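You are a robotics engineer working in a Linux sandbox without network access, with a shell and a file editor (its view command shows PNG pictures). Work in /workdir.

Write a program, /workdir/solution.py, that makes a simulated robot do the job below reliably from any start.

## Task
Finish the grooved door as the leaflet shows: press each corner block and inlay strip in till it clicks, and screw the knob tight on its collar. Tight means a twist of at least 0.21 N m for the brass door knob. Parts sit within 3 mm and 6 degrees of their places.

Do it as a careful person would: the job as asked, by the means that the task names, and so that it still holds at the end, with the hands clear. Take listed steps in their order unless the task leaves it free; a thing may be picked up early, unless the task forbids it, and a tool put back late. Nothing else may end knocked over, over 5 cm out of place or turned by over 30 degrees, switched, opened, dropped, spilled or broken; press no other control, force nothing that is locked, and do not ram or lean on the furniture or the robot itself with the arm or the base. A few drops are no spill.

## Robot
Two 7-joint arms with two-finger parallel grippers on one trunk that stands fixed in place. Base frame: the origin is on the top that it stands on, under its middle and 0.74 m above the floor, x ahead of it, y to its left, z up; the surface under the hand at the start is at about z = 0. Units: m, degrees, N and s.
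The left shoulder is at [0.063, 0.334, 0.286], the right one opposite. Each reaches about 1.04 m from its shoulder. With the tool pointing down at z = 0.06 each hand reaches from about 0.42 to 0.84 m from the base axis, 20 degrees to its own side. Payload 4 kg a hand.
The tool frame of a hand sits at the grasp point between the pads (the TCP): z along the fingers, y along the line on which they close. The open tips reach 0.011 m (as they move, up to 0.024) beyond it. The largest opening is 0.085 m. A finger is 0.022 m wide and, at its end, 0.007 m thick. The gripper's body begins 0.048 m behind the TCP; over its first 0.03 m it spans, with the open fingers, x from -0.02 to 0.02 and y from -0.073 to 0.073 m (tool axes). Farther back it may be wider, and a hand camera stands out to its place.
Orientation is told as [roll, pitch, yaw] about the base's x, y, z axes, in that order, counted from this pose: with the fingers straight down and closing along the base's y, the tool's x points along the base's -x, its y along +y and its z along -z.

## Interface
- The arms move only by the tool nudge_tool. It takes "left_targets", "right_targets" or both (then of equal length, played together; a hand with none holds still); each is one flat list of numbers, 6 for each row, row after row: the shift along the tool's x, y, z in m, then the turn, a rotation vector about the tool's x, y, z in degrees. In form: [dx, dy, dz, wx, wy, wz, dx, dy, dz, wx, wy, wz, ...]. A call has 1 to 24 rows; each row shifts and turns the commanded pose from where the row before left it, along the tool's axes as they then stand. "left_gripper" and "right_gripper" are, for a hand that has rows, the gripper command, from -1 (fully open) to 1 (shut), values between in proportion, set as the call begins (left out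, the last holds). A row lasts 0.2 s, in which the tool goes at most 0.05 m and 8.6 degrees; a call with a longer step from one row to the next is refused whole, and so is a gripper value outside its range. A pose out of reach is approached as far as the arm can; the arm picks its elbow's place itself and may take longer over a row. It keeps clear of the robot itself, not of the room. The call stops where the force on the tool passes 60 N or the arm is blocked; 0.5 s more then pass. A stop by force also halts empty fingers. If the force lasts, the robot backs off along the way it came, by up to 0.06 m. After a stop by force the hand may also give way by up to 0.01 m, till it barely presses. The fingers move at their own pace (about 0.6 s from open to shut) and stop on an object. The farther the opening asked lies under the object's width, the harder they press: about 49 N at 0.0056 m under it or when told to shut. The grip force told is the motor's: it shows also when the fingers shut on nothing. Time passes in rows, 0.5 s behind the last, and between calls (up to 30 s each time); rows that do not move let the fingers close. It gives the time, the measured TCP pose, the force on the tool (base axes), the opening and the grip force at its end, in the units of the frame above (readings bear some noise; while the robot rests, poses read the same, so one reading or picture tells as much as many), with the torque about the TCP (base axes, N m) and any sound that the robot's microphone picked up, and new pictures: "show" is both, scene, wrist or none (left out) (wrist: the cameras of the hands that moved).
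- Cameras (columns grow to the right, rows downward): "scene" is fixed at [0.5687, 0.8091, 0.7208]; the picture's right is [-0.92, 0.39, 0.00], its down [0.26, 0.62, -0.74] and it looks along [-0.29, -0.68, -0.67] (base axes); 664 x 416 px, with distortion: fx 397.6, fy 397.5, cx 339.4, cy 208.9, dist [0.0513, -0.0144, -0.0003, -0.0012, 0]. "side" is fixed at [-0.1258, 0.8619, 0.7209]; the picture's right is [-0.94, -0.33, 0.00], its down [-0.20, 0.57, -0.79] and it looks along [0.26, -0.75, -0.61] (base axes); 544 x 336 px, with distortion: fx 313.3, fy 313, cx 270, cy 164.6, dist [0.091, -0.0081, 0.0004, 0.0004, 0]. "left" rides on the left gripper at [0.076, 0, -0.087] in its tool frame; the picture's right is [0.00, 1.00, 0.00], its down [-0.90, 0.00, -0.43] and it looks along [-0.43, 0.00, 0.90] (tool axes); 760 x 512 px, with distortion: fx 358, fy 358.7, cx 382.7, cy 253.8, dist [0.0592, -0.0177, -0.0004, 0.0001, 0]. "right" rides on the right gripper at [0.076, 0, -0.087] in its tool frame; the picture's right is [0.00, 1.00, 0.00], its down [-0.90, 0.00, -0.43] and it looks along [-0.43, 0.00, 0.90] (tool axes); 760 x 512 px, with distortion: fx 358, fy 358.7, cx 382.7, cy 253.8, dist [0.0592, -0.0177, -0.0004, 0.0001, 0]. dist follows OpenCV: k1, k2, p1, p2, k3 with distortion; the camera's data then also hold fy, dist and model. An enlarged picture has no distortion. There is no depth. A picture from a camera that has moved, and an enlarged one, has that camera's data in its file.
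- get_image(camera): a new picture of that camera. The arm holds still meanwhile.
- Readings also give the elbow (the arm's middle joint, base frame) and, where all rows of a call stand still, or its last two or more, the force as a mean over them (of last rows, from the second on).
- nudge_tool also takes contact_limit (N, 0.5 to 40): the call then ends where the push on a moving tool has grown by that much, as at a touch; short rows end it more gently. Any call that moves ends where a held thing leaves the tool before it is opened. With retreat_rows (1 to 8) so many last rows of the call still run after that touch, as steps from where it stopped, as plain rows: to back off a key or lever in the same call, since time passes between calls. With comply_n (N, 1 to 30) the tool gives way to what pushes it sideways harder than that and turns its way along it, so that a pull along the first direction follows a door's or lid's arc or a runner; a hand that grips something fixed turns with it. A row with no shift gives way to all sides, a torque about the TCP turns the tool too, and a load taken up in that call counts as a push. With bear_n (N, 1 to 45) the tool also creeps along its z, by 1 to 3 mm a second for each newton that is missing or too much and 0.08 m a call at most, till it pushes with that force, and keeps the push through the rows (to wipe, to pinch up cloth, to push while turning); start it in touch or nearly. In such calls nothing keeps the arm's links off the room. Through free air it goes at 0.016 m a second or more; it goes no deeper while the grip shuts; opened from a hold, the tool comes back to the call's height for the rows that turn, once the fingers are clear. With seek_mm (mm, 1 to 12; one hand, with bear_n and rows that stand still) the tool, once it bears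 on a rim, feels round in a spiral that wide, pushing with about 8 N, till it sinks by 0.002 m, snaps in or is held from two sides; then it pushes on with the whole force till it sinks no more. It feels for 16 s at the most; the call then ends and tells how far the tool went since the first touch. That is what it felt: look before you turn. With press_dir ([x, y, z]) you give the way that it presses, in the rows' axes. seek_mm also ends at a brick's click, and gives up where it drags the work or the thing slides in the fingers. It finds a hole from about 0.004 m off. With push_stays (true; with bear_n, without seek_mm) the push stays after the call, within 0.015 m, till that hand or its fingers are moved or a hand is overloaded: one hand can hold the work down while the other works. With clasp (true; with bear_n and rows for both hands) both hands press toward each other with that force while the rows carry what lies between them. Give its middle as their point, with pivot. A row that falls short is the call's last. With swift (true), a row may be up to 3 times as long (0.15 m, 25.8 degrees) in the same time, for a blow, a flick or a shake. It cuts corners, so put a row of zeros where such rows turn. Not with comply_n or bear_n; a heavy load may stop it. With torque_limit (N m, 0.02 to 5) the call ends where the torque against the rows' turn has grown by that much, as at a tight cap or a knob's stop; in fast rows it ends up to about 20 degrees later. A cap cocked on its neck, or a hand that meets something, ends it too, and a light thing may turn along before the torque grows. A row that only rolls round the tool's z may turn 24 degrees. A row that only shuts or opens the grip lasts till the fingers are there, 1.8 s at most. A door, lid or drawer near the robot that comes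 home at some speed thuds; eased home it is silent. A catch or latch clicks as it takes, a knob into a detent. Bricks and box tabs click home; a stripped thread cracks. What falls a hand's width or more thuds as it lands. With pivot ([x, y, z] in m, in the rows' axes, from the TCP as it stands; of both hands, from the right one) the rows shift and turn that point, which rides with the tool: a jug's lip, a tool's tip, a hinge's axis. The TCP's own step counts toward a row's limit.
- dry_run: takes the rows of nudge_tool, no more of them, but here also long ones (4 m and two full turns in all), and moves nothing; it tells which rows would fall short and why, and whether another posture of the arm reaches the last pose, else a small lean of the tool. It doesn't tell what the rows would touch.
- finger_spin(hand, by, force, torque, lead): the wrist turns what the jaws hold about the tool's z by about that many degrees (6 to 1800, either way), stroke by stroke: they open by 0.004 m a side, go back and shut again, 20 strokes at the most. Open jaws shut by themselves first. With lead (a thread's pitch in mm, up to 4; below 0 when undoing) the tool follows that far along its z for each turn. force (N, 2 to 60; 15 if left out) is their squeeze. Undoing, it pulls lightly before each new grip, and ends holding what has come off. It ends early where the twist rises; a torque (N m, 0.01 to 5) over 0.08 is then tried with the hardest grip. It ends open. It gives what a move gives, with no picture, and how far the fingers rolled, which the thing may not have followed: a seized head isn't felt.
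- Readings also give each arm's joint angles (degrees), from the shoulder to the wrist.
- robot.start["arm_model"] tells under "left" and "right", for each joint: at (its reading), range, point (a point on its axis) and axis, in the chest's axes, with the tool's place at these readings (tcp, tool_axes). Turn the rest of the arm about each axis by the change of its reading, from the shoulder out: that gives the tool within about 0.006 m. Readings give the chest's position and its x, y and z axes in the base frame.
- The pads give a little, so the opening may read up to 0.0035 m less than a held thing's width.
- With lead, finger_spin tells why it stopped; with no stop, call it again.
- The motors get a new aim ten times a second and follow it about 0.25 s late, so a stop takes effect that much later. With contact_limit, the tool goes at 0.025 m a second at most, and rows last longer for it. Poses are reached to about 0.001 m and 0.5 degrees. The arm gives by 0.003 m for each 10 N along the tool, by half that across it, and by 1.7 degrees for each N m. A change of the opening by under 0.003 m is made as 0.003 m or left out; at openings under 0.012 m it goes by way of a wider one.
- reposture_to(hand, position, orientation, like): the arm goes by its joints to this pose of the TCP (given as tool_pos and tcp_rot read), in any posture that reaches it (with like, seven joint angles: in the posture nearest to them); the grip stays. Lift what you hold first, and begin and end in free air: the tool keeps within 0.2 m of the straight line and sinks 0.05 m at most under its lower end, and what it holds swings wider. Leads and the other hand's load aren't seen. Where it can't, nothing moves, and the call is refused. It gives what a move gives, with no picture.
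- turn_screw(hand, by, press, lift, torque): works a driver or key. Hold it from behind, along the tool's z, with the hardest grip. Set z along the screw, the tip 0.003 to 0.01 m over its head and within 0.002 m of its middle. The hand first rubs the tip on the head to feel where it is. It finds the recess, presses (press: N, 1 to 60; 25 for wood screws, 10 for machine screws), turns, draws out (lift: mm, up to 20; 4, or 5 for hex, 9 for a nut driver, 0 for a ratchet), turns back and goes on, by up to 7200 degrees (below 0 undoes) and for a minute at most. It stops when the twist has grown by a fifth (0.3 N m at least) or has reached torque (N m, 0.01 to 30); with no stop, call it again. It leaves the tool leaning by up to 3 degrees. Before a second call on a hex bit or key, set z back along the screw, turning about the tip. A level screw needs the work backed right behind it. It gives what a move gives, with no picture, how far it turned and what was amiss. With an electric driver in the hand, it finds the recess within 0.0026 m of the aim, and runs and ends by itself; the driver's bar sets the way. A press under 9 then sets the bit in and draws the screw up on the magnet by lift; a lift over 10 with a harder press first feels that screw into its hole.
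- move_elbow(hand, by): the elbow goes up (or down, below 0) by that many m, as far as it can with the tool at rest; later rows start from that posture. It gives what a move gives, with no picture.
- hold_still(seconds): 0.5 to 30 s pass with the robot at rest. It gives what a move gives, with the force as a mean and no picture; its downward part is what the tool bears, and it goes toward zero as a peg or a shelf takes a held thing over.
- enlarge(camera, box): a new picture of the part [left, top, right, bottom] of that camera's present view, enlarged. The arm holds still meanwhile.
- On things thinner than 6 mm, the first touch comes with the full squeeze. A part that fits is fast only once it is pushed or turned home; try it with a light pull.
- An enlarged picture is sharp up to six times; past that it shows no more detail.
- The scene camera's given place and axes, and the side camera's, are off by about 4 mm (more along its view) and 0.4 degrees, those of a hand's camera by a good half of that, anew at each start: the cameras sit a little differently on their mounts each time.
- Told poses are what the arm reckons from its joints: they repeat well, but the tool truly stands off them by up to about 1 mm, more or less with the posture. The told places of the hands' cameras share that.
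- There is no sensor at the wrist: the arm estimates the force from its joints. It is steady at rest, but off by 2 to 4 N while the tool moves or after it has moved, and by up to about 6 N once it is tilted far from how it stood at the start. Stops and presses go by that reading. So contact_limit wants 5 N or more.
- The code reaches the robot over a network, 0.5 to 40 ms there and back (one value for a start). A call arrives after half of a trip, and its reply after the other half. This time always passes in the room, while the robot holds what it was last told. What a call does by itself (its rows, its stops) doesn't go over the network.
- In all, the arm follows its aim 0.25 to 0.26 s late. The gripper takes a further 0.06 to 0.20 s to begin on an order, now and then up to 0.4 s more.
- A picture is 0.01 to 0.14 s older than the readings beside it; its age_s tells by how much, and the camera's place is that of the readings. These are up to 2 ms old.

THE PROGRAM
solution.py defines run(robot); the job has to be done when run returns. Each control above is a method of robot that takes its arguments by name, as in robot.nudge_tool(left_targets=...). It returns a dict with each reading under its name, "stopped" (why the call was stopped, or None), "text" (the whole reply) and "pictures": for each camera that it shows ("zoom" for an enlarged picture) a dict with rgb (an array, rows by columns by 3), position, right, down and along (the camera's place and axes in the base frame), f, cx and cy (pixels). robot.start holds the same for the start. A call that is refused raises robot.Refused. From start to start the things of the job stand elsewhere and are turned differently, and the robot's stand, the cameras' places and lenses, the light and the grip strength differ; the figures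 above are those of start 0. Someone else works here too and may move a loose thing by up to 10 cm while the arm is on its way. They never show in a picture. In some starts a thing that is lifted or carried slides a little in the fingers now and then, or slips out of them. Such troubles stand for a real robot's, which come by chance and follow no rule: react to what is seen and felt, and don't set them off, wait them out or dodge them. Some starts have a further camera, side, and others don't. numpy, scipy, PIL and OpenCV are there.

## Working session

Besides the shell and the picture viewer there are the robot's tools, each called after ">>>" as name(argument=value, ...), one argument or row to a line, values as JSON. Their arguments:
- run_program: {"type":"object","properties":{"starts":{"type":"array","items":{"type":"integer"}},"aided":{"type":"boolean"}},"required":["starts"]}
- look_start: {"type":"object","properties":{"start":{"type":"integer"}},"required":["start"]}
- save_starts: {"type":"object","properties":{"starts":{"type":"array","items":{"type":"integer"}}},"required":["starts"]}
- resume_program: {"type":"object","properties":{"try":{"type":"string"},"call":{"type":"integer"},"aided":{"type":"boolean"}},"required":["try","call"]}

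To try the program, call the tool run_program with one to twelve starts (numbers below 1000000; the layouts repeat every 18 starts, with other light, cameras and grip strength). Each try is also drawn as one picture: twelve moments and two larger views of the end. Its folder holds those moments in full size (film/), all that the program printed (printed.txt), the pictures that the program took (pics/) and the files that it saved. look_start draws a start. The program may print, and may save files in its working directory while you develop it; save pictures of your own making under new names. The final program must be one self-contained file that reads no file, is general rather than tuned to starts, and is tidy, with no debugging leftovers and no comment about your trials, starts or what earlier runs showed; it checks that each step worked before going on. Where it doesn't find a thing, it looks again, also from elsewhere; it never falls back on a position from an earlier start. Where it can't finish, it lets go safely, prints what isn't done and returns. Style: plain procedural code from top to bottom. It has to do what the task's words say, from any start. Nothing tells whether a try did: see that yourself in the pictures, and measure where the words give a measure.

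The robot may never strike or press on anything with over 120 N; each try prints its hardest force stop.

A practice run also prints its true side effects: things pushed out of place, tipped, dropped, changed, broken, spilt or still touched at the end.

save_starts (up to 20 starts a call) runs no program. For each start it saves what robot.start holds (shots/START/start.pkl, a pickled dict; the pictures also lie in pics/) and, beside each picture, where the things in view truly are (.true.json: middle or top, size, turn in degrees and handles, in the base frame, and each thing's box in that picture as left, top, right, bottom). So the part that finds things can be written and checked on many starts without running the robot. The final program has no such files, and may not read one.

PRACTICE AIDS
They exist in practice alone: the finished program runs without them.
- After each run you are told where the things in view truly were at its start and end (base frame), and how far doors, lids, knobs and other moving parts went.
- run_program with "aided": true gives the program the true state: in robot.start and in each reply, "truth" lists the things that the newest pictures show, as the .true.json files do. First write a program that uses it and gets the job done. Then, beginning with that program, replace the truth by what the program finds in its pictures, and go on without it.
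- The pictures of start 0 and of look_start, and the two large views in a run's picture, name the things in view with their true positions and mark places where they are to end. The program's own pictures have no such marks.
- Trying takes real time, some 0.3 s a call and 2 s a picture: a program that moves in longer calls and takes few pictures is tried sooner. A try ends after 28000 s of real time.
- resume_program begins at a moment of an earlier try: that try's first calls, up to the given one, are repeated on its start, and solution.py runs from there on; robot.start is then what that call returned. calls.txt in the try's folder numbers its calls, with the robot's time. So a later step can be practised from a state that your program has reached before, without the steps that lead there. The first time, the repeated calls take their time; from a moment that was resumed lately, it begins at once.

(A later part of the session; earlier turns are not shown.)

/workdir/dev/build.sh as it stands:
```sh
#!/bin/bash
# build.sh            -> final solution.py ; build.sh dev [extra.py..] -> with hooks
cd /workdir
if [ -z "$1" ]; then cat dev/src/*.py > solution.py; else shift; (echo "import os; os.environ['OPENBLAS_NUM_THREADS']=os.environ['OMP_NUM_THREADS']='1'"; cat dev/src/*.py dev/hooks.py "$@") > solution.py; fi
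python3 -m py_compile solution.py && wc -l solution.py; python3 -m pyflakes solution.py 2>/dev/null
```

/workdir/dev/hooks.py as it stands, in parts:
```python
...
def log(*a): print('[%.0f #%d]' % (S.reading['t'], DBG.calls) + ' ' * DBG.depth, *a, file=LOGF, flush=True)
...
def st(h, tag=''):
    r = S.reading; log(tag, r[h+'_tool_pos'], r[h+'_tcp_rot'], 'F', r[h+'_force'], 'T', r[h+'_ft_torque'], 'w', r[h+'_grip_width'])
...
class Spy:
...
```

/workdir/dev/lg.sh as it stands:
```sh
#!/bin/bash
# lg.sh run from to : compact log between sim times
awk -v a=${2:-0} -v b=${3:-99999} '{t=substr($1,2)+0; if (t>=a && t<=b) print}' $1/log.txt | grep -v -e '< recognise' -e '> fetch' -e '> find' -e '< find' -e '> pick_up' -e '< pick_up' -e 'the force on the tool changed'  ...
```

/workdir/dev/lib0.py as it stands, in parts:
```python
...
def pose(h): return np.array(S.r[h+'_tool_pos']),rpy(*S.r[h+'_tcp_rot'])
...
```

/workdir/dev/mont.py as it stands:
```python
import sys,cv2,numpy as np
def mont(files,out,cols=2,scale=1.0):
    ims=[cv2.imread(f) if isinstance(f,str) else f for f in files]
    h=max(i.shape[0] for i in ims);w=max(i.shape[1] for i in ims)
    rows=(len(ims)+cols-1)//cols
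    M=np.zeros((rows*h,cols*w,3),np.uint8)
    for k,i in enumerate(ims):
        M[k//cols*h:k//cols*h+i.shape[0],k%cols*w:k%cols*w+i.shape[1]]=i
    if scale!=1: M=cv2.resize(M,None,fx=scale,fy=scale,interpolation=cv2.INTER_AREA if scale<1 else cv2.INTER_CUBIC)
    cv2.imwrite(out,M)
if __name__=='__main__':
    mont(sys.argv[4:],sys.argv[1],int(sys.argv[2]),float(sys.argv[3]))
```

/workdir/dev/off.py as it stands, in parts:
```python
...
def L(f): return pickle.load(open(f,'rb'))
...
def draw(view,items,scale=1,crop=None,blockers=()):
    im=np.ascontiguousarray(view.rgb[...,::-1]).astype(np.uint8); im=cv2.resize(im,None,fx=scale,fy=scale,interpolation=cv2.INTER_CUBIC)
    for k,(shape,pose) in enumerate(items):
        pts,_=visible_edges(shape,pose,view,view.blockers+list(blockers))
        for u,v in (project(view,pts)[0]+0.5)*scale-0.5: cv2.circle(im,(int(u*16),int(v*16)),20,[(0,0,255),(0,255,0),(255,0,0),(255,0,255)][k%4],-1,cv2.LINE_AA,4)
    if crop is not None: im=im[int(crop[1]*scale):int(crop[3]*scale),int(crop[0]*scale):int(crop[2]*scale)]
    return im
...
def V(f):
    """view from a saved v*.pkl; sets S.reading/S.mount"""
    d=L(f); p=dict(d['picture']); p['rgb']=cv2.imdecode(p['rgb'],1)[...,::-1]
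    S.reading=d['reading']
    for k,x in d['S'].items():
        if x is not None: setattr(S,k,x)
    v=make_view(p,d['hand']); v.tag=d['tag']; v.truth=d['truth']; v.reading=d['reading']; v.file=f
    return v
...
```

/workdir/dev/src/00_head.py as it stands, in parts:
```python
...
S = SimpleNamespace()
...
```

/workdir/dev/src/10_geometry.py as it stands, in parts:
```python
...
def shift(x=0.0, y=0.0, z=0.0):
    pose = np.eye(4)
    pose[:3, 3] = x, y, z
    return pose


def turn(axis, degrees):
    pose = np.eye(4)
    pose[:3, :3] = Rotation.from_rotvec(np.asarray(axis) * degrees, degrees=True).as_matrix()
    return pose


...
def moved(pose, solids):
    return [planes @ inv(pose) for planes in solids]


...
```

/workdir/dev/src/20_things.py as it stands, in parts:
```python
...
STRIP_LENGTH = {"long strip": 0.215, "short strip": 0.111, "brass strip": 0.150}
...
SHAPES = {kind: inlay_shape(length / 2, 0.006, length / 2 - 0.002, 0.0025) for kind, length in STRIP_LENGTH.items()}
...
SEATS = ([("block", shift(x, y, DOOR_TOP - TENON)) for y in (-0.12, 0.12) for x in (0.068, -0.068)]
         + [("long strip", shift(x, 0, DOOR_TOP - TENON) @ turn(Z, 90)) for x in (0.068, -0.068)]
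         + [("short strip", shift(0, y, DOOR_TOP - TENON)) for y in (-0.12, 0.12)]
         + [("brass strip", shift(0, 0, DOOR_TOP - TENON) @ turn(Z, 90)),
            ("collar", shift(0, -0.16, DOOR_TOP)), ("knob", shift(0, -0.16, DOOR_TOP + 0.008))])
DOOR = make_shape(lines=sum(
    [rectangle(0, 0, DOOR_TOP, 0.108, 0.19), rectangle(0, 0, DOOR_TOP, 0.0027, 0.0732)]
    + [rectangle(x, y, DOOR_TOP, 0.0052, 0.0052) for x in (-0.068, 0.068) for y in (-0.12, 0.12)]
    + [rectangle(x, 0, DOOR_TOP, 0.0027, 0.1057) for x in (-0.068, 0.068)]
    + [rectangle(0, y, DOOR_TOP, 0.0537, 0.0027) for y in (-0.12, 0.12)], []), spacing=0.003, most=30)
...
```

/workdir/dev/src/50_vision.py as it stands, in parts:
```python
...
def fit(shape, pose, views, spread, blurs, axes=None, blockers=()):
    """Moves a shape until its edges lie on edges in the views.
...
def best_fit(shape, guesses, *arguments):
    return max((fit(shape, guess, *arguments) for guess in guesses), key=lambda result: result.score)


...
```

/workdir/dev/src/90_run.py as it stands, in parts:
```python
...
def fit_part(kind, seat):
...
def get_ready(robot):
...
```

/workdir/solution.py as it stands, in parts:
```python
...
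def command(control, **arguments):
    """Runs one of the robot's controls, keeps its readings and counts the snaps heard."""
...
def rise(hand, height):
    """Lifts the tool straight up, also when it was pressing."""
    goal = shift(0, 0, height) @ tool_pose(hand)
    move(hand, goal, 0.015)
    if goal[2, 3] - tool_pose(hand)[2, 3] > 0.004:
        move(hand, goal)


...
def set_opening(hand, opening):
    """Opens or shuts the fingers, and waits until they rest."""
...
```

```bash
cd /workdir
cat > dev/exp_knob.py <<'E'

SEATS_ALL = SEATS
def ktruth():
    t = S.robot.get_image(camera=HAND[0])['truth']
    k = [x for x in t if x['name'] == 'brass door knob']
    return (k[0]['centre'], k[0]['yaw'], k[0]['tilt'], {a: b for a, b in k[0].items() if a not in ('name', 'centre', 'size', 'yaw', 'tilt', 'box')}) if k else None
HAND = []
def screw_tight(hand, goal):
    HAND.append(hand)
    st(hand, 'on stud'); log(ktruth())
    set_opening(hand, 0.04); log('released', ktruth())
    for _ in range(5):
        r = command("finger_spin", hand=hand, by=1080, force=20, torque=0.22, lead=1.0)
        st(hand, 'spun'); log(ktruth())
        if "twist" in r["text"].split("stopped")[-1]: break
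    for tq in (0.3, 0.4, 0.5, 0.7, 1.0, 1.4, 2.0):
        r = command("finger_spin", hand=hand, by=90, force=20, torque=tq, lead=1.0)
        st(hand, 'tq %.1f' % tq); log(ktruth())
    S.load[hand] = None
    set_opening(hand, 0.045)
    rise(hand, 0.06)
def run(robot):
    get_ready(Spy(robot))
    for kind, seat in SEATS[-2:]:
        fit_part(kind, seat)
        S.seated.append(SimpleNamespace(kind=kind, pose=S.door @ seat))
E
dev/build.sh dev dev/exp_knob.py
```

```text
1774 solution.py
```

>>> run_program(
  starts=[37,39],
  aided=true,
)

```text
start 37: the program ran to its end; ended at 468 s after 131 calls; force stops 0; side effects: none; picture: runs/011_start37/film.png
truly, at the start (base frame, m): knob collar middle [0.123, -0.221, 0.004], turned -75.0 degrees; corner block middle [0.647, -0.115, 0.008], turned -179.0 degrees; corner block middle [0.479, 0.039, 0.008], turned 11.0 degrees; corner block middle [0.57, -0.14, 0.008], turned 12.0 degrees; corner block middle [0.339, -0.235, 0.008], turned 140.0 degrees; long inlay strip middle [0.379, 0.393, 0.014], turned 3.0 degrees; long inlay strip middle [0.377, 0.438, 0.014], turned 3.0 degrees; short inlay strip middle [0.281, -0.102, 0.014], turned -87.0 degrees; short inlay strip middle [0.397, -0.297, 0.006], turned 105.0 degrees; brass inlay strip middle [0.24, 0.605, 0.006], turned -86.0 degrees; brass door knob middle [0.479, -0.236, 0.015], turned -157.0 degrees; leaflet middle [0.614, 0.15, 0.133], turned -90.0 degrees; grooved laminate door middle [0.33, 0.15, 0.018], turned -90.0 degrees; short strip board middle [0.345, -0.131, 0.006], turned -87.0 degrees
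truly, at the end (base frame, m): knob collar middle [0.329, -0.011, 0.022], turned -16.0 degrees; corner block middle [0.479, 0.039, 0.008], turned 11.0 degrees; corner block middle [0.57, -0.14, 0.008], turned 12.0 degrees; corner block middle [0.339, -0.235, 0.008], turned 140.0 degrees; long inlay strip middle [0.379, 0.393, 0.014], turned 3.0 degrees; long inlay strip middle [0.377, 0.438, 0.014], turned 3.0 degrees; short inlay strip middle [0.281, -0.102, 0.014], turned -87.0 degrees; short inlay strip middle [0.397, -0.297, 0.006], turned 105.0 degrees; brass inlay strip middle [0.24, 0.605, 0.006], turned -86.0 degrees; brass door knob middle [0.329, -0.01, 0.041], turned -152.0 degrees; short strip board middle [0.345, -0.131, 0.006], turned -87.0 degrees; grooved laminate door middle [0.33, 0.15, 0.018], turned -90.0 degrees; long strip board middle [0.377, 0.438, 0.006], turned -87.0 degrees; leaflet middle [0.614, 0.15, 0.133], turned -90.0 degrees

start 39: the program ran to its end; ended at 524 s after 150 calls; force stops 0; side effects: none; picture: runs/011_start39/film.png
truly, at the start (base frame, m): knob collar middle [0.119, -0.21, 0.004], turned -115.0 degrees; corner block middle [0.467, -0.398, 0.008], turned 4.0 degrees; corner block middle [0.443, 0.037, 0.008], turned 38.0 degrees; corner block middle [0.345, -0.388, 0.008], turned -42.0 degrees; corner block middle [0.289, -0.418, 0.008], turned -49.0 degrees; long inlay strip middle [0.132, 0.215, 0.006], turned 1.0 degrees; long inlay strip middle [0.263, 0.299, 0.014], turned 1.0 degrees; short inlay strip middle [0.213, -0.493, 0.006], turned 82.0 degrees; short inlay strip middle [0.574, -0.229, 0.006], turned 101.0 degrees; brass inlay strip middle [0.32, 0.447, 0.006],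 turned -38.0 degrees; brass door knob middle [0.506, -0.318, 0.015], turned 22.0 degrees; leaflet middle [0.578, 0.046, 0.133], turned -90.0 degrees; short strip board middle [0.298, -0.292, 0.006], turned -90.0 degrees; grooved laminate door middle [0.28, 0.0, 0.018], turned -90.0 degrees
truly, at the end (base frame, m): knob collar middle [0.279, -0.16, 0.022], turned -115.0 degrees; corner block middle [0.467, -0.398, 0.008], turned 4.0 degrees; corner block middle [0.443, 0.037, 0.008], turned 38.0 degrees; corner block middle [0.345, -0.388, 0.008], turned -42.0 degrees; corner block middle [0.289, -0.418, 0.008], turned -49.0 degrees; long inlay strip middle [0.132, 0.215, 0.006], turned 1.0 degrees; long inlay strip middle [0.263, 0.299, 0.014], turned 1.0 degrees; short inlay strip middle [0.213, -0.493, 0.006], turned 82.0 degrees; short inlay strip middle [0.574, -0.229, 0.006], turned 101.0 degrees; brass inlay strip middle [0.32, 0.447, 0.006], turned -38.0 degrees; brass door knob middle [0.279, -0.16, 0.041], turned 53.0 degrees; short strip board middle [0.298, -0.292, 0.006], turned -90.0 degrees; grooved laminate door middle [0.28, 0.0, 0.018], turned -90.0 degrees; long strip board middle [0.263, 0.299, 0.006], turned -89.0 degrees; leaflet middle [0.578, 0.046, 0.133], turned -90.0 degrees
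```

```bash
cd /workdir; for s in 37 39; do W=260 dev/lg.sh runs/011_start$s 90 999 | grep -v -e see_door -e take_posture -e 'see_load' -e '< aim' -e survey | sed -e 's/stopped: the twist at the wrist/TWIST/' ; done | cut -c1-250
```

```text
[96 #45] > fit_part collar P([ 0. -160. 18.]|[0. 0. 0.])
[119 #48] < examine -> True {collar P([ 125.4 -220.5 0.3]|[-0.2 -0.2 0.1]) } v25 
[119 #48] < plan_grasp -> {hand=left joints=[ 67. 51. -30. 81. 28. 56. 144.] cost=2.5838 gap=0.0143 load={collar grip=P([ 0. 0. 24.8]|[180. 0. 112.5])} opening=0.0480} 
[127 #54] < feel_towards -> 0.0008 P([ 125.1 -221.6 25.3]|[179.9 0.7 113.2]) F[-0.1, -0.3, 0.2] w0.0483 
[129 #56] < close_on -> None P([ 125.1 -221.6 25.6]|[179.9 0.7 113.2]) F[-0.2, -0.3, 0.4] w0.0334 
[131 #59] < fetch -> {hand=left joints=[ 52. 33. 0. 107. 0. 39. 136.] cost=0.1043 gap=0.0727} 
[131 #59] > insert
[144 #73] < feel_towards -> 0.0024 P([331.7 -10.6 43.5]|[-179.8 0.7 172.9]) F[0.5, 1.0, 4.5] w0.0334 
[147 #75] > fit_part knob P([ 0. -160. 26.]|[0. 0. 0.])
[157 #79] < examine -> True {knob P([ 477.7 -236.3 0.2]|[-0.2 0.5 -0.8]) } v32 
[157 #79] < plan_grasp -> {hand=right joints=[ 13. 33. 0. 107. 0. 40. -13.] cost=0.5250 gap=0.0692 load={knob grip=P([ 0. 0. 39.2]|[180. 0. 0.])} opening=0.0440} 
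[165 #87] < feel_towards -> 0.0009 P([ 478.3 -236.4 38.8]|[179.9 0.7 -1.1]) F[-0.9, -0.4, 0.5] w0.0437 
[168 #89] < close_on -> None P([ 478.4 -236.4 38.8]|[179.9 0.7 -1.1]) F[-0.8, -0.7, 0.7] w0.0296 
[170 #92] < fetch -> {hand=right joints=[ 50. 29. 0. 108. -0. 42. -20.] cost=0.1228 gap=0.0948} (cpu 1.3)
[170 #92] > insert
[180 #106] < feel_towards -> 0.0019 P([329. -10. 70.9]|[179.9 0.7 30.6]) F[-1.4, -2.5, 3.0] w0.0296 
[180 #106] on stud [0.329, -0.01, 0.0709] [0.1, -0.7, -149.4] F [-1.4, -2.5, 3.0] T [0.0, -0.12, -0.03] w 0.0296
[180 #107] ([0.329, -0.01, 0.047], -126.0, 0, {'foot_top_z': [0.032, 0.062]})
[181 #109] released ([0.329, -0.01, 0.047], -126.0, 0, {'foot_top_z': [0.032, 0.062]})
[245 #110] ! finger_spin: ['fingers rolled: 920.0', 'strokes: 6']
[245 #110] spun [0.3287, -0.0104, 0.0659] [0.4, 0.9, 11.1] F [-2.3, -2.0, 0.5] T [0.34, -0.37, 0.02] w 0.0445
[245 #111] ([0.329, -0.01, 0.044], 33.0, 0, {'foot_top_z': [0.029, 0.059]})
[317 #112] ! finger_spin: ['fingers rolled: 900.0', 'strokes: 6']
[317 #112] spun [0.3298, -0.0104, 0.0633] [0.9, 0.8, 10.2] F [-0.1, -2.4, 1.0] T [0.28, -0.02, 0.02] w 0.0441
[317 #113] ([0.329, -0.01, 0.042], -152.0, 0, {'foot_top_z': [0.027, 0.057]})
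[356 #114] ! finger_spin: ['fingers rolled: 321.0', 'strokes: 4', 'TWIST rose to the torque asked for']
[356 #114] spun [0.3291, -0.0104, 0.0615] [0.1, -1.3, 94.8] F [-1.9, -0.4, 0.8] T [0.11, -0.36, -0.1] w 0.0437
[356 #115] ([0.329, -0.01, 0.041], -130.0, 0, {'foot_top_z': [0.026, 0.056]})
[367 #116] ! finger_spin: ['fingers rolled: 1.0', 'strokes: 2', 'TWIST rose to the torque asked for']
[367 #116] tq 0.3 [0.3291, -0.0104, 0.0614] [0.1, -1.3, 93.5] F [-2.2, -0.2, 0.4] T [0.05, -0.26, -0.01] w 0.0437
[367 #117] ([0.329, -0.01, 0.041], -132.0, 0, {'foot_top_z': [0.026, 0.056]})
[378 #118] ! finger_spin: ['fingers rolled: 1.0', 'strokes: 2', 'TWIST rose to the torque asked for']
[378 #118] tq 0.4 [0.3289, -0.0108, 0.0612] [0.0, -1.4, 84.3] F [-3.8, -2.3, -1.2] T [0.33, -0.58, -0.08] w 0.0437
[378 #119] ([0.329, -0.01, 0.041], -141.0, 0, {'foot_top_z': [0.026, 0.056]})
[390 #120] ! finger_spin: ['fingers rolled: 1.0', 'strokes: 2', 'TWIST rose to the torque asked for']
[390 #120] tq 0.5 [0.3286, -0.011, 0.0613] [0.1, -1.5, 76.1] F [-0.6, -1.1, -0.1] T [0.33, -0.03, -0.01] w 0.0429
[390 #121] ([0.329, -0.01, 0.041], -147.0, 0, {'foot_top_z': [0.026, 0.056]})
[406 #122] ! finger_spin: ['fingers rolled: 90.0', 'strokes: 2']
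[406 #122] tq 0.7 [0.3282, -0.0101, 0.0608] [0.2, -1.3, 46.8] F [-1.6, -0.8, 1.0] T [0.32, -0.26, -0.02] w 0.0437
[406 #123] ([0.329, -0.01, 0.041], -149.0, 0, {'foot_top_z': [0.026, 0.056]})
[436 #124] ! finger_spin: ['fingers rolled: 90.0', 'strokes: 3']
[436 #124] tq 1.0 [0.3282, -0.01, 0.0607] [0.0, -1.4, 77.3] F [0.1, -1.4, 0.3] T [0.13, -0.01, 0.02] w 0.0429
[436 #125] ([0.329, -0.01, 0.041], -151.0, 0, {'foot_top_z': [0.026, 0.056]})
[451 #126] ! finger_spin: ['fingers rolled: 90.0', 'strokes: 2']
[451 #126] tq 1.4 [0.3281, -0.0103, 0.0608] [0.3, -1.3, 47.4] F [-0.5, -1.7, 0.3] T [0.26, -0.1, 0.0] w 0.0429
[451 #127] ([0.329, -0.01, 0.041], -152.0, 0, {'foot_top_z': [0.026, 0.056]})
[465 #128] ! finger_spin: ['fingers rolled: 90.0', 'strokes: 2']
[465 #128] tq 2.0 [0.3292, -0.0104, 0.061] [1.0, -0.3, 16.9] F [-0.2, -0.9, -0.9] T [0.12, -0.12, -0.14] w 0.0429
[465 #129] ([0.329, -0.01, 0.041], -152.0, 0, {'foot_top_z': [0.026, 0.056]})
[162 #58] > fit_part collar P([ 0. -160. 18.]|[0. 0. 0.])
[189 #63] < examine -> True {collar P([ 119.9 -210.8 0.2]|[-0.1 -0. 0.1]) } v29 
[189 #63] < plan_grasp -> {hand=left joints=[ 84. 46. 0. 84. 0. 50. -106.] cost=2.0858 gap=0.0276 load={collar grip=P([ 0. -0. 24.8]|[180. 0. 22.5])} opening=0.0480} 
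[200 #70] < feel_towards -> 0.0009 P([ 118.9 -210.1 26.3]|[-179.6 -0.2 21.9]) F[-0.1, 0.8, 1.5] w0.0485 
[203 #72] < close_on -> None P([ 119.1 -210.2 26.2]|[-179.6 -0.2 22.4]) F[0.2, 0.4, 1.1] w0.0332 
[205 #75] < fetch -> {hand=left joints=[ 66. 44. 0. 84. 1. 53. -89.] cost=0.0814 gap=0.0738} 
[205 #75] > insert
[220 #95] < feel_towards -> 0.0023 P([ 280.1 -160.1 44.3]|[-179.6 -0.2 22.6]) F[-1.0, 1.2, 3.8] w0.0332 
[221 #97] > fit_part knob P([ 0. -160. 26.]|[0. 0. 0.])
[230 #101] < examine -> True {knob P([ 507.8 -315.9 0.1]|[ 0.2 0. -1.1]) } v38 
[230 #101] < plan_grasp -> {hand=right joints=[ 2. 35. 0. 104. -0. 41. -2.] cost=1.0076 gap=0.0692 load={knob grip=P([-0. 0. 39.2]|[180. 0. 0.])} opening=0.0440} 
[237 #107] < feel_towards -> 0.0004 P([ 507.5 -316. 39.2]|[-179.9 0.1 -0.8]) F[0.1, 0.5, -2.0] w0.044 
[239 #109] < close_on -> None P([ 507.5 -316. 39.3]|[-179.9 0.1 -0.8]) F[-0.1, 0.7, -1.8] w0.0296 
[241 #112] < fetch -> {hand=right joints=[ 13. 19. -30. 132. 18. 32. 4.] cost=0.6083 gap=0.0946} (cpu 1.2)
[241 #112] > insert
[253 #126] < feel_towards -> 0.0020 P([ 279.6 -158.5 71.3]|[-179.7 0. 60.4]) F[0.5, 0.4, -1.2] w0.0296 
[253 #126] on stud [0.2796, -0.1585, 0.0713] [-0.3, 0.0, -119.6] F [0.5, 0.4, -1.2] T [-0.13, 0.07, 0.15] w 0.0296
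[253 #127] ([0.28, -0.16, 0.047], 82.0, 0, {'foot_top_z': [0.032, 0.062]})
[254 #129] released ([0.28, -0.16, 0.047], 82.0, 0, {'foot_top_z': [0.032, 0.062]})
[320 #130] ! finger_spin: ['fingers rolled: 980.0', 'strokes: 6']
[320 #130] spun [0.278, -0.1587, 0.068] [0.1, 0.1, -19.9] F [0.1, -0.4, -2.1] T [-0.09, -0.06, 0.08] w 0.0444
[320 #131] ([0.279, -0.16, 0.044], 179.0, 0, {'foot_top_z': [0.029, 0.059]})
[393 #132] ! finger_spin: ['fingers rolled: 900.0', 'strokes: 6']
[393 #132] spun [0.2778, -0.1594, 0.0662] [0.3, -0.1, -20.9] F [-0.1, 0.0, -1.7] T [-0.19, -0.08, 0.05] w 0.044
[393 #133] ([0.279, -0.16, 0.042], -6.0, 0, {'foot_top_z': [0.027, 0.057]})
[430 #134] ! finger_spin: ['fingers rolled: 261.0', 'strokes: 4', 'TWIST rose to the torque asked for']
[430 #134] spun [0.2784, -0.1589, 0.0657] [-0.6, -0.6, 122.8] F [-0.1, -0.1, -1.1] T [-0.13, -0.09, 0.11] w 0.044
[430 #135] ([0.279, -0.16, 0.041], 77.0, 0, {'foot_top_z': [0.026, 0.056]})
[442 #136] ! finger_spin: ['fingers rolled: 1.0', 'strokes: 2', 'TWIST rose to the torque asked for']
[442 #136] tq 0.3 [0.2785, -0.1589, 0.0656] [-0.2, -0.7, 122.0] F [-0.6, 0.3, 0.2] T [-0.28, -0.14, 0.05] w 0.044
[442 #137] ([0.279, -0.16, 0.041], 75.0, 0, {'foot_top_z': [0.026, 0.056]})
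[453 #138] ! finger_spin: ['fingers rolled: 1.0', 'strokes: 2', 'TWIST rose to the torque asked for']
[453 #138] tq 0.4 [0.2784, -0.1587, 0.0654] [-0.1, -0.7, 121.0] F [-0.2, -0.6, -0.9] T [-0.06, 0.0, 0.09] w 0.044
[453 #139] ([0.279, -0.16, 0.041], 74.0, 0, {'foot_top_z': [0.026, 0.056]})
[465 #140] ! finger_spin: ['fingers rolled: 1.0', 'strokes: 2', 'TWIST rose to the torque asked for']
[465 #140] tq 0.5 [0.2783, -0.1583, 0.0649] [-0.1, -0.7, 114.7] F [-0.2, -0.1, -0.9] T [-0.15, -0.06, 0.11] w 0.044
[465 #141] ([0.279, -0.16, 0.041], 69.0, 0, {'foot_top_z': [0.026, 0.056]})
[476 #142] ! finger_spin: ['fingers rolled: 1.0', 'strokes: 2', 'TWIST rose to the torque asked for']
[476 #142] tq 0.7 [0.278, -0.1574, 0.0649] [0.0, -0.8, 105.4] F [-0.6, -0.6, -2.2] T [-0.07, -0.18, 0.14] w 0.044
[476 #143] ([0.279, -0.16, 0.041], 60.0, 0, {'foot_top_z': [0.026, 0.056]})
[486 #144] ! finger_spin: ['fingers rolled: 90.0', 'strokes: 2']
[486 #144] tq 1.0 [0.2804, -0.1595, 0.0644] [0.7, 0.0, 15.4] F [0.8, 0.9, 0.2] T [-0.19, 0.06, 0.17] w 0.0432
[486 #145] ([0.279, -0.16, 0.041], 54.0, 0, {'foot_top_z': [0.026, 0.056]})
[500 #146] ! finger_spin: ['fingers rolled: 90.0', 'strokes: 2']
[500 #146] tq 1.4 [0.2824, -0.1594, 0.0648] [0.4, 0.1, -14.9] F [0.0, 0.7, -0.8] T [-0.1, -0.08, 0.13] w 0.0444
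[500 #147] ([0.279, -0.16, 0.041], 53.0, 0, {'foot_top_z': [0.026, 0.056]})
[522 #148] ! finger_spin: ['fingers rolled: 90.0', 'strokes: 2']
[522 #148] tq 2.0 [0.279, -0.1595, 0.0654] [0.6, -0.1, 14.7] F [1.1, -0.4, -0.7] T [-0.1, 0.13, 0.12] w 0.0444
[522 #149] ([0.279, -0.16, 0.041], 53.0, 0, {'foot_top_z': [0.026, 0.056]})
```

```bash
cd /workdir
cat > dev/t4.py <<'E'
exec(open('/workdir/dev/off.py').read())
v=V('runs/010_start37/v099.pkl')
parts = [planes for part in S.seated for planes in moved(part.pose, SHAPES[part.kind].solids)]
ld=S.load['right']; held=moved(v.tool@ld.grip,SHAPES[ld.kind].solids)
r=fit(DOOR, S.door, [v], [0.003, 0.003, 0.002, 0.4, 0.4, 0.7], [0.002, 0.001, 0.0005, 0.00025], None, parts+held)
print(r.share,r.count,r.pose[:3,3])
a=draw(v,[(DOOR,r.pose)],blockers=parts+held)
v=V('runs/010_start39/v092.pkl')
b=draw(v,[])
v2=V('runs/010_start42/v099.pkl'); c=draw(v2,[(SHAPES['long strip'],shift(.3308,.150,.0004)@SEATS[5][1])])
v3=V('runs/010_start39/v002.pkl'); 
cv2.imwrite('dev/m.png',np.vstack([np.hstack([a,cv2.resize(b,(760,512))]),np.hstack([c,cv2.resize(cv2.imread('runs/010_start39/film/'+sorted(os.listdir('runs/010_start39/film'))[0]),(760,512))])]))
E
python3 dev/t4.py; cat dev/t.py
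```

```text
0.849690149125949 29 [ 0.3279  0.1517 -0.0004]
exec(open('/workdir/dev/off.py').read())
S.random=np.random.default_rng(0)
for d in SURVEYS[int(sys.argv[1])::2]:
    if d[-2:]=='34': continue
    R=pickle.load(open('/tmp/rec_%s.pkl'%d[-2:],'rb')); vs=views(d,'survey'); S.boards=find_boards(vs); S.seated=[]
    S.lens={v.hand:v for v in vs}; S.parking={h:find_parking(h) for h in HANDS}
    for h in HANDS:
        S.reading[h+'_joint angles']=S.parking[h].joints; P=S.parking[h].poses[0]; S.reading[h+'_tool_pos']=P[:3,3]; S.reading[h+'_tcp_rot']=Rotation.from_matrix((P@DOWN)[:3,:3]).as_euler('xyz',degrees=True)
    S.loose=[SimpleNamespace(kind=r[1],pose=r[2],failures=0) for r in R]; s=d[-7:]; t0=time.time()
    for kind,seat in SEATS:
        S.load=dict.fromkeys(HANDS)
        part=min([p for p in S.loose if p.kind==kind],key=lambda p:norm(middle_of(p)-(S.door@seat)[:3,3]))
        p=plan_grasp(part,seat); S.loose=[q for q in S.loose if q is not part]
        if not p: s+=' | %s NONE %s'%(kind,middle_of(part).round(3))
        else:
            s+=' | %s %s%.1f'%(kind[:2],p.hand[0],p.cost); sl=lean(-p.poses[1][:3,2]); s+=('/%d'%sl if sl>5 else '')+('/o%d'%((p.opening-p.load.width)*500) if p.opening-p.load.width<0.013 else '')
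            h=p.hand; S.load[h]=p.load
            for k in range(2):
                if plan_seating(h,S.load[h],seat): break
                if kind not in STRIP_LENGTH: s+=' RELAY'; break
                q=plan_handover(h,seat)
                if not q: s+=' NOHAND'; break
                s+=' H%.1f'%q.cost; S.load[h]=None; h=OTHER[h]; S.load[h]=q.load
        S.seated.append(SimpleNamespace(kind=kind,pose=S.door@seat))
    print(s,'%.0fs'%(time.time()-t0),flush=True)
```

View /workdir/dev/m.png

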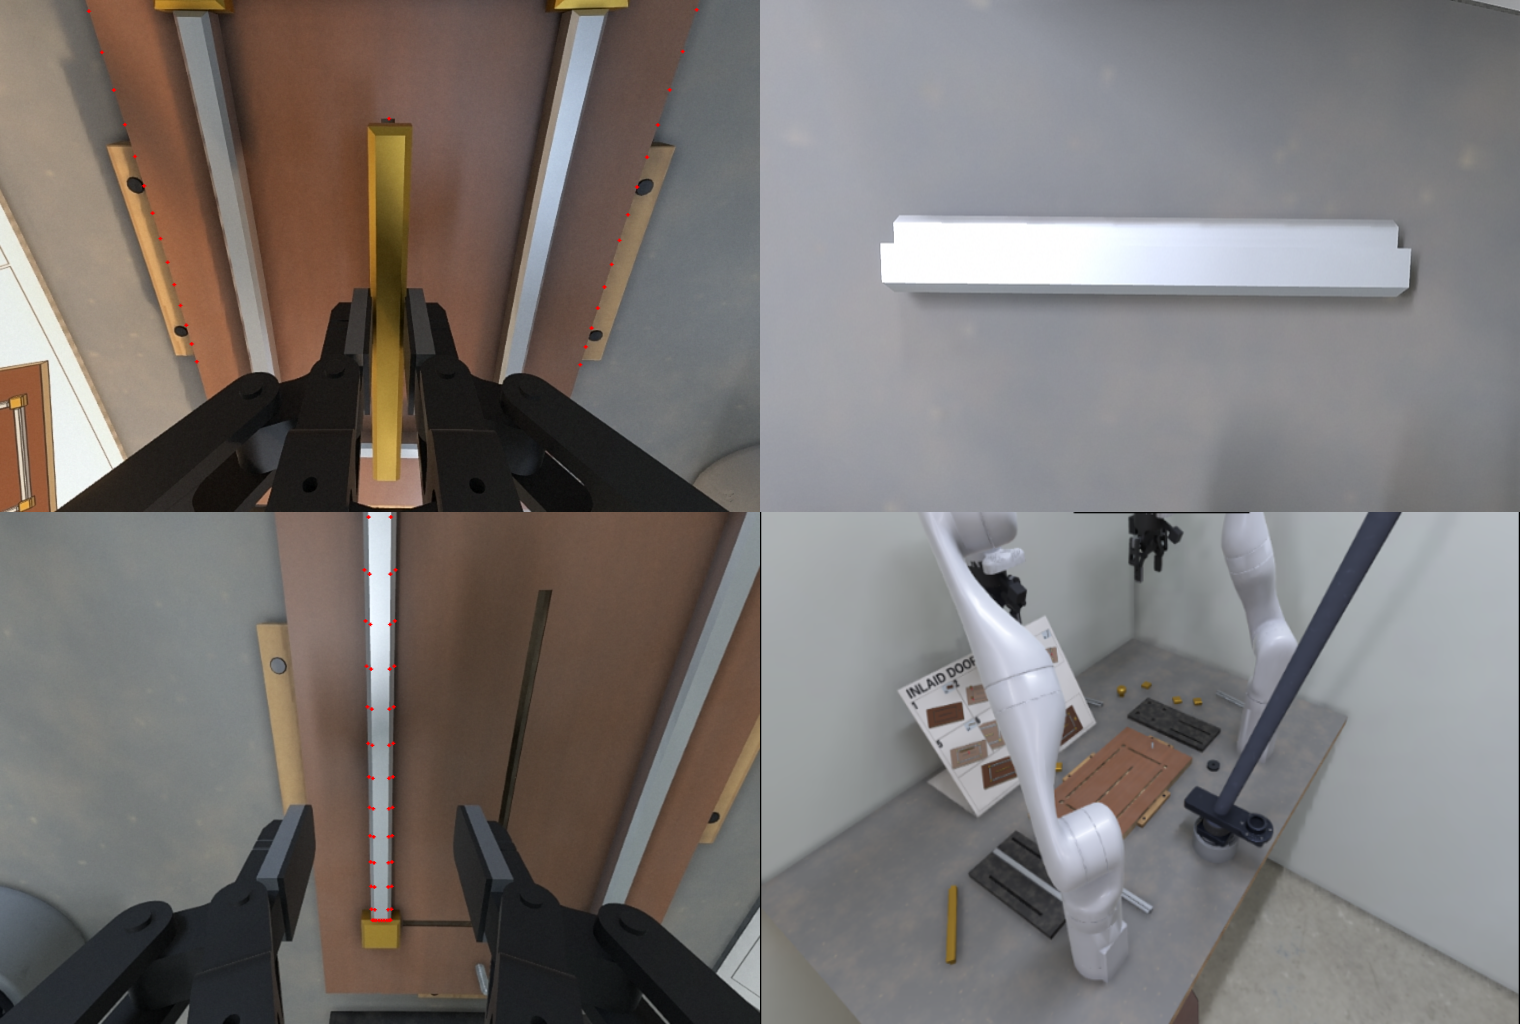

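```bash
cd /workdir; cat > dev/t4.py <<'E'
exec(open('/workdir/dev/off.py').read())
MM=np.array([1e3]*3+[1]*3)
for d in ('runs/010_start37','runs/010_start39','runs/010_start42'):
  last=None
  for f in sorted(glob.glob(d+'/v*.pkl')):
    D=L(f); h=D['hand']
    if not h or not D['S']['load'] or not D['S']['load'][h] or D['S']['load'][h].kind not in STRIP_LENGTH: continue
    if last==(D['call']-1): continue
    last=D['call']
    v=V(f); ld=S.load[h]; sh=SHAPES[ld.kind]; tool=v.tool
    spread=[0.004, 0.001, 0.003, 1.5, 5, 1.5]
    r=fit(sh,tool@ld.grip,[v],spread,[0.002, 0.001, 0.0005, 0.00025, 0.00015],tool)
    g=inv(tool)@r.pose
    gs=[tool@shift(x,0,z+0.02)@turn(Y,a)@shift(0,0,-0.02)@g for x in (-.002,0,.002) for z in (0,) for a in (-2,0,2)]
    r2=best_fit(sh,gs,[v],[0.002,0.001,0.002,1.5,2,1.5],[0.0005,0.00025,0.00015],tool)
    e=lambda P:(inv(tool)@P)
    def desc(P): G=e(P); return 'x%.1f z%.1f p%.1f'%(G[0,3]*1e3,G[2,3]*1e3,np.degrees(np.arcsin(G[2,0]*np.sign(G[0,0]))))
    print(f[-16:-4],ld.kind[:2],h[0],desc(r.pose),'%.2f'%r.share,'->',desc(r2.pose),'%.2f'%r2.share)
E
python3 dev/t4.py
```

```text
start37/v062 lo l x-28.4 z29.9 p0.4 0.66 -> x-29.7 z29.7 p0.6 0.69
start37/v063 lo l x-32.3 z30.4 p0.1 0.74 -> x-33.6 z29.3 p1.5 0.88
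start37/v064 lo l x-33.4 z30.2 p0.5 0.89 -> x-33.4 z30.1 p0.5 0.89
start37/v065 lo l x-33.1 z30.5 p-0.1 0.84 -> x-32.9 z31.5 p-1.0 0.79
start37/v069 lo l x-31.7 z30.7 p-0.8 0.79 -> x-31.9 z29.6 p0.0 0.81
start37/v070 lo l x-31.7 z30.2 p-0.5 0.76 -> x-31.7 z30.1 p-0.4 0.76
start37/v071 lo l x-31.8 z29.6 p-0.1 0.82 -> x-31.8 z29.5 p0.0 0.82
start37/v076 sh r x-0.5 z33.5 p0.8 0.91 -> x-0.5 z33.5 p0.7 0.91
start37/v077 sh r x-0.5 z33.4 p0.7 0.86 -> x-0.5 z33.4 p0.7 0.86
start37/v079 sh r x-0.6 z33.6 p0.9 0.91 -> x-0.5 z33.5 p0.8 0.91
start37/v085 sh r x44.9 z19.7 p-0.5 0.67 -> x44.9 z19.7 p-0.5 0.67
start37/v088 sh l x21.6 z32.1 p0.4 0.75 -> x21.6 z32.1 p0.4 0.75
start37/v089 sh l x21.2 z31.3 p2.1 0.83 -> x21.2 z31.3 p2.1 0.83
start37/v090 sh l x21.7 z31.8 p0.2 0.86 -> x21.7 z31.8 p0.2 0.86
start37/v091 sh l x21.7 z31.7 p0.1 0.86 -> x21.7 z31.7 p0.1 0.86
start37/v095 br l x-53.6 z19.5 p0.8 0.79 -> x-53.6 z19.5 p0.9 0.79
start37/v098 br r x-10.5 z31.4 p-0.9 0.66 -> x-10.3 z31.2 p-1.3 0.68
start37/v099 br r x-10.6 z30.7 p-0.4 0.86 -> x-10.6 z30.6 p-0.4 0.86
start37/v100 br r x-10.7 z30.5 p-0.3 0.85 -> x-10.7 z29.9 p0.0 0.86
start37/v101 br r x-10.5 z30.5 p-0.6 0.81 -> x-10.5 z30.5 p-0.6 0.81
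start37/v102 br r x-10.6 z30.4 p-0.3 0.82 -> x-10.7 z29.9 p-0.1 0.85
start37/v103 br r x-10.5 z30.7 p-0.6 0.84 -> x-10.6 z30.4 p-0.3 0.85
start37/v104 br r x-10.6 z30.6 p-0.4 0.87 -> x-10.7 z29.9 p-0.1 0.88
start37/v105 br r x-10.7 z30.4 p-0.3 0.84 -> x-10.7 z30.1 p0.0 0.86
start37/v106 br r x-10.7 z30.4 p-0.2 0.84 -> x-10.7 z30.2 p0.0 0.85
start37/v107 br r x-10.6 z30.4 p-0.3 0.87 -> x-10.7 z30.0 p0.0 0.87
start37/v108 br r x-10.6 z30.3 p-0.3 0.82 -> x-10.7 z30.0 p-0.0 0.84
start37/v109 br r x-10.5 z30.5 p-0.6 0.83 -> x-10.5 z30.6 p-0.6 0.83
start39/v063 lo r x91.7 z47.4 p14.9 0.87 -> x91.7 z47.4 p14.9 0.86
start39/v064 lo r x91.5 z47.6 p15.1 0.76 -> x91.5 z47.7 p15.1 0.76
start39/v067 lo l x-22.0 z31.9 p0.6 0.84 -> x-22.0 z31.8 p0.7 0.84
start39/v068 lo l x-22.1 z31.4 p0.7 0.86 -> x-22.1 z31.3 p0.8 0.86
start39/v069 lo l x-22.0 z31.5 p0.5 0.87 -> x-22.0 z31.5 p0.4 0.87
start39/v074 lo r x-29.6 z30.9 p0.8 0.75 -> x-32.6 z31.2 p0.7 0.78
start39/v075 lo r x-30.9 z30.9 p1.2 0.82 -> x-32.6 z31.1 p0.7 0.89
start39/v076 lo r x-31.1 z30.9 p0.8 0.75 -> x-32.5 z31.0 p0.5 0.92
start39/v081 sh r x43.6 z19.1 p-0.1 0.73 -> x43.9 z19.2 p0.7 0.68
start39/v084 sh l x22.9 z33.2 p-0.5 0.79 -> x23.0 z33.0 p-0.7 0.82
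start39/v085 sh l x22.9 z33.1 p-0.5 0.83 -> x23.0 z32.9 p-0.7 0.86
start39/v087 sh l x22.9 z32.9 p-0.5 0.91 -> x23.0 z32.7 p-0.8 0.92
start42/v086 lo l x-21.2 z31.1 p0.3 0.86 -> x-21.2 z31.2 p0.3 0.86
start42/v087 lo l x-21.0 z32.4 p-1.0 0.87 -> x-20.9 z32.7 p-1.1 0.87
start42/v088 lo l x-20.7 z33.2 p-1.8 0.88 -> x-20.7 z33.4 p-1.9 0.88
start42/v092 lo l x-42.4 z18.9 p0.8 0.62 -> x-42.4 z19.5 p0.4 0.64
start42/v095 lo r x-20.6 z31.4 p0.4 0.75 -> x-20.5 z32.2 p-0.3 0.74
start42/v096 lo r x-20.6 z31.4 p0.4 0.75 -> x-20.5 z32.1 p-0.3 0.74
start42/v097 lo r x-20.0 z33.5 p-2.0 0.85 -> x-19.9 z33.9 p-2.3 0.85
start42/v098 lo r x-19.9 z33.9 p-2.4 0.87 -> x-19.9 z34.0 p-2.5 0.87
```

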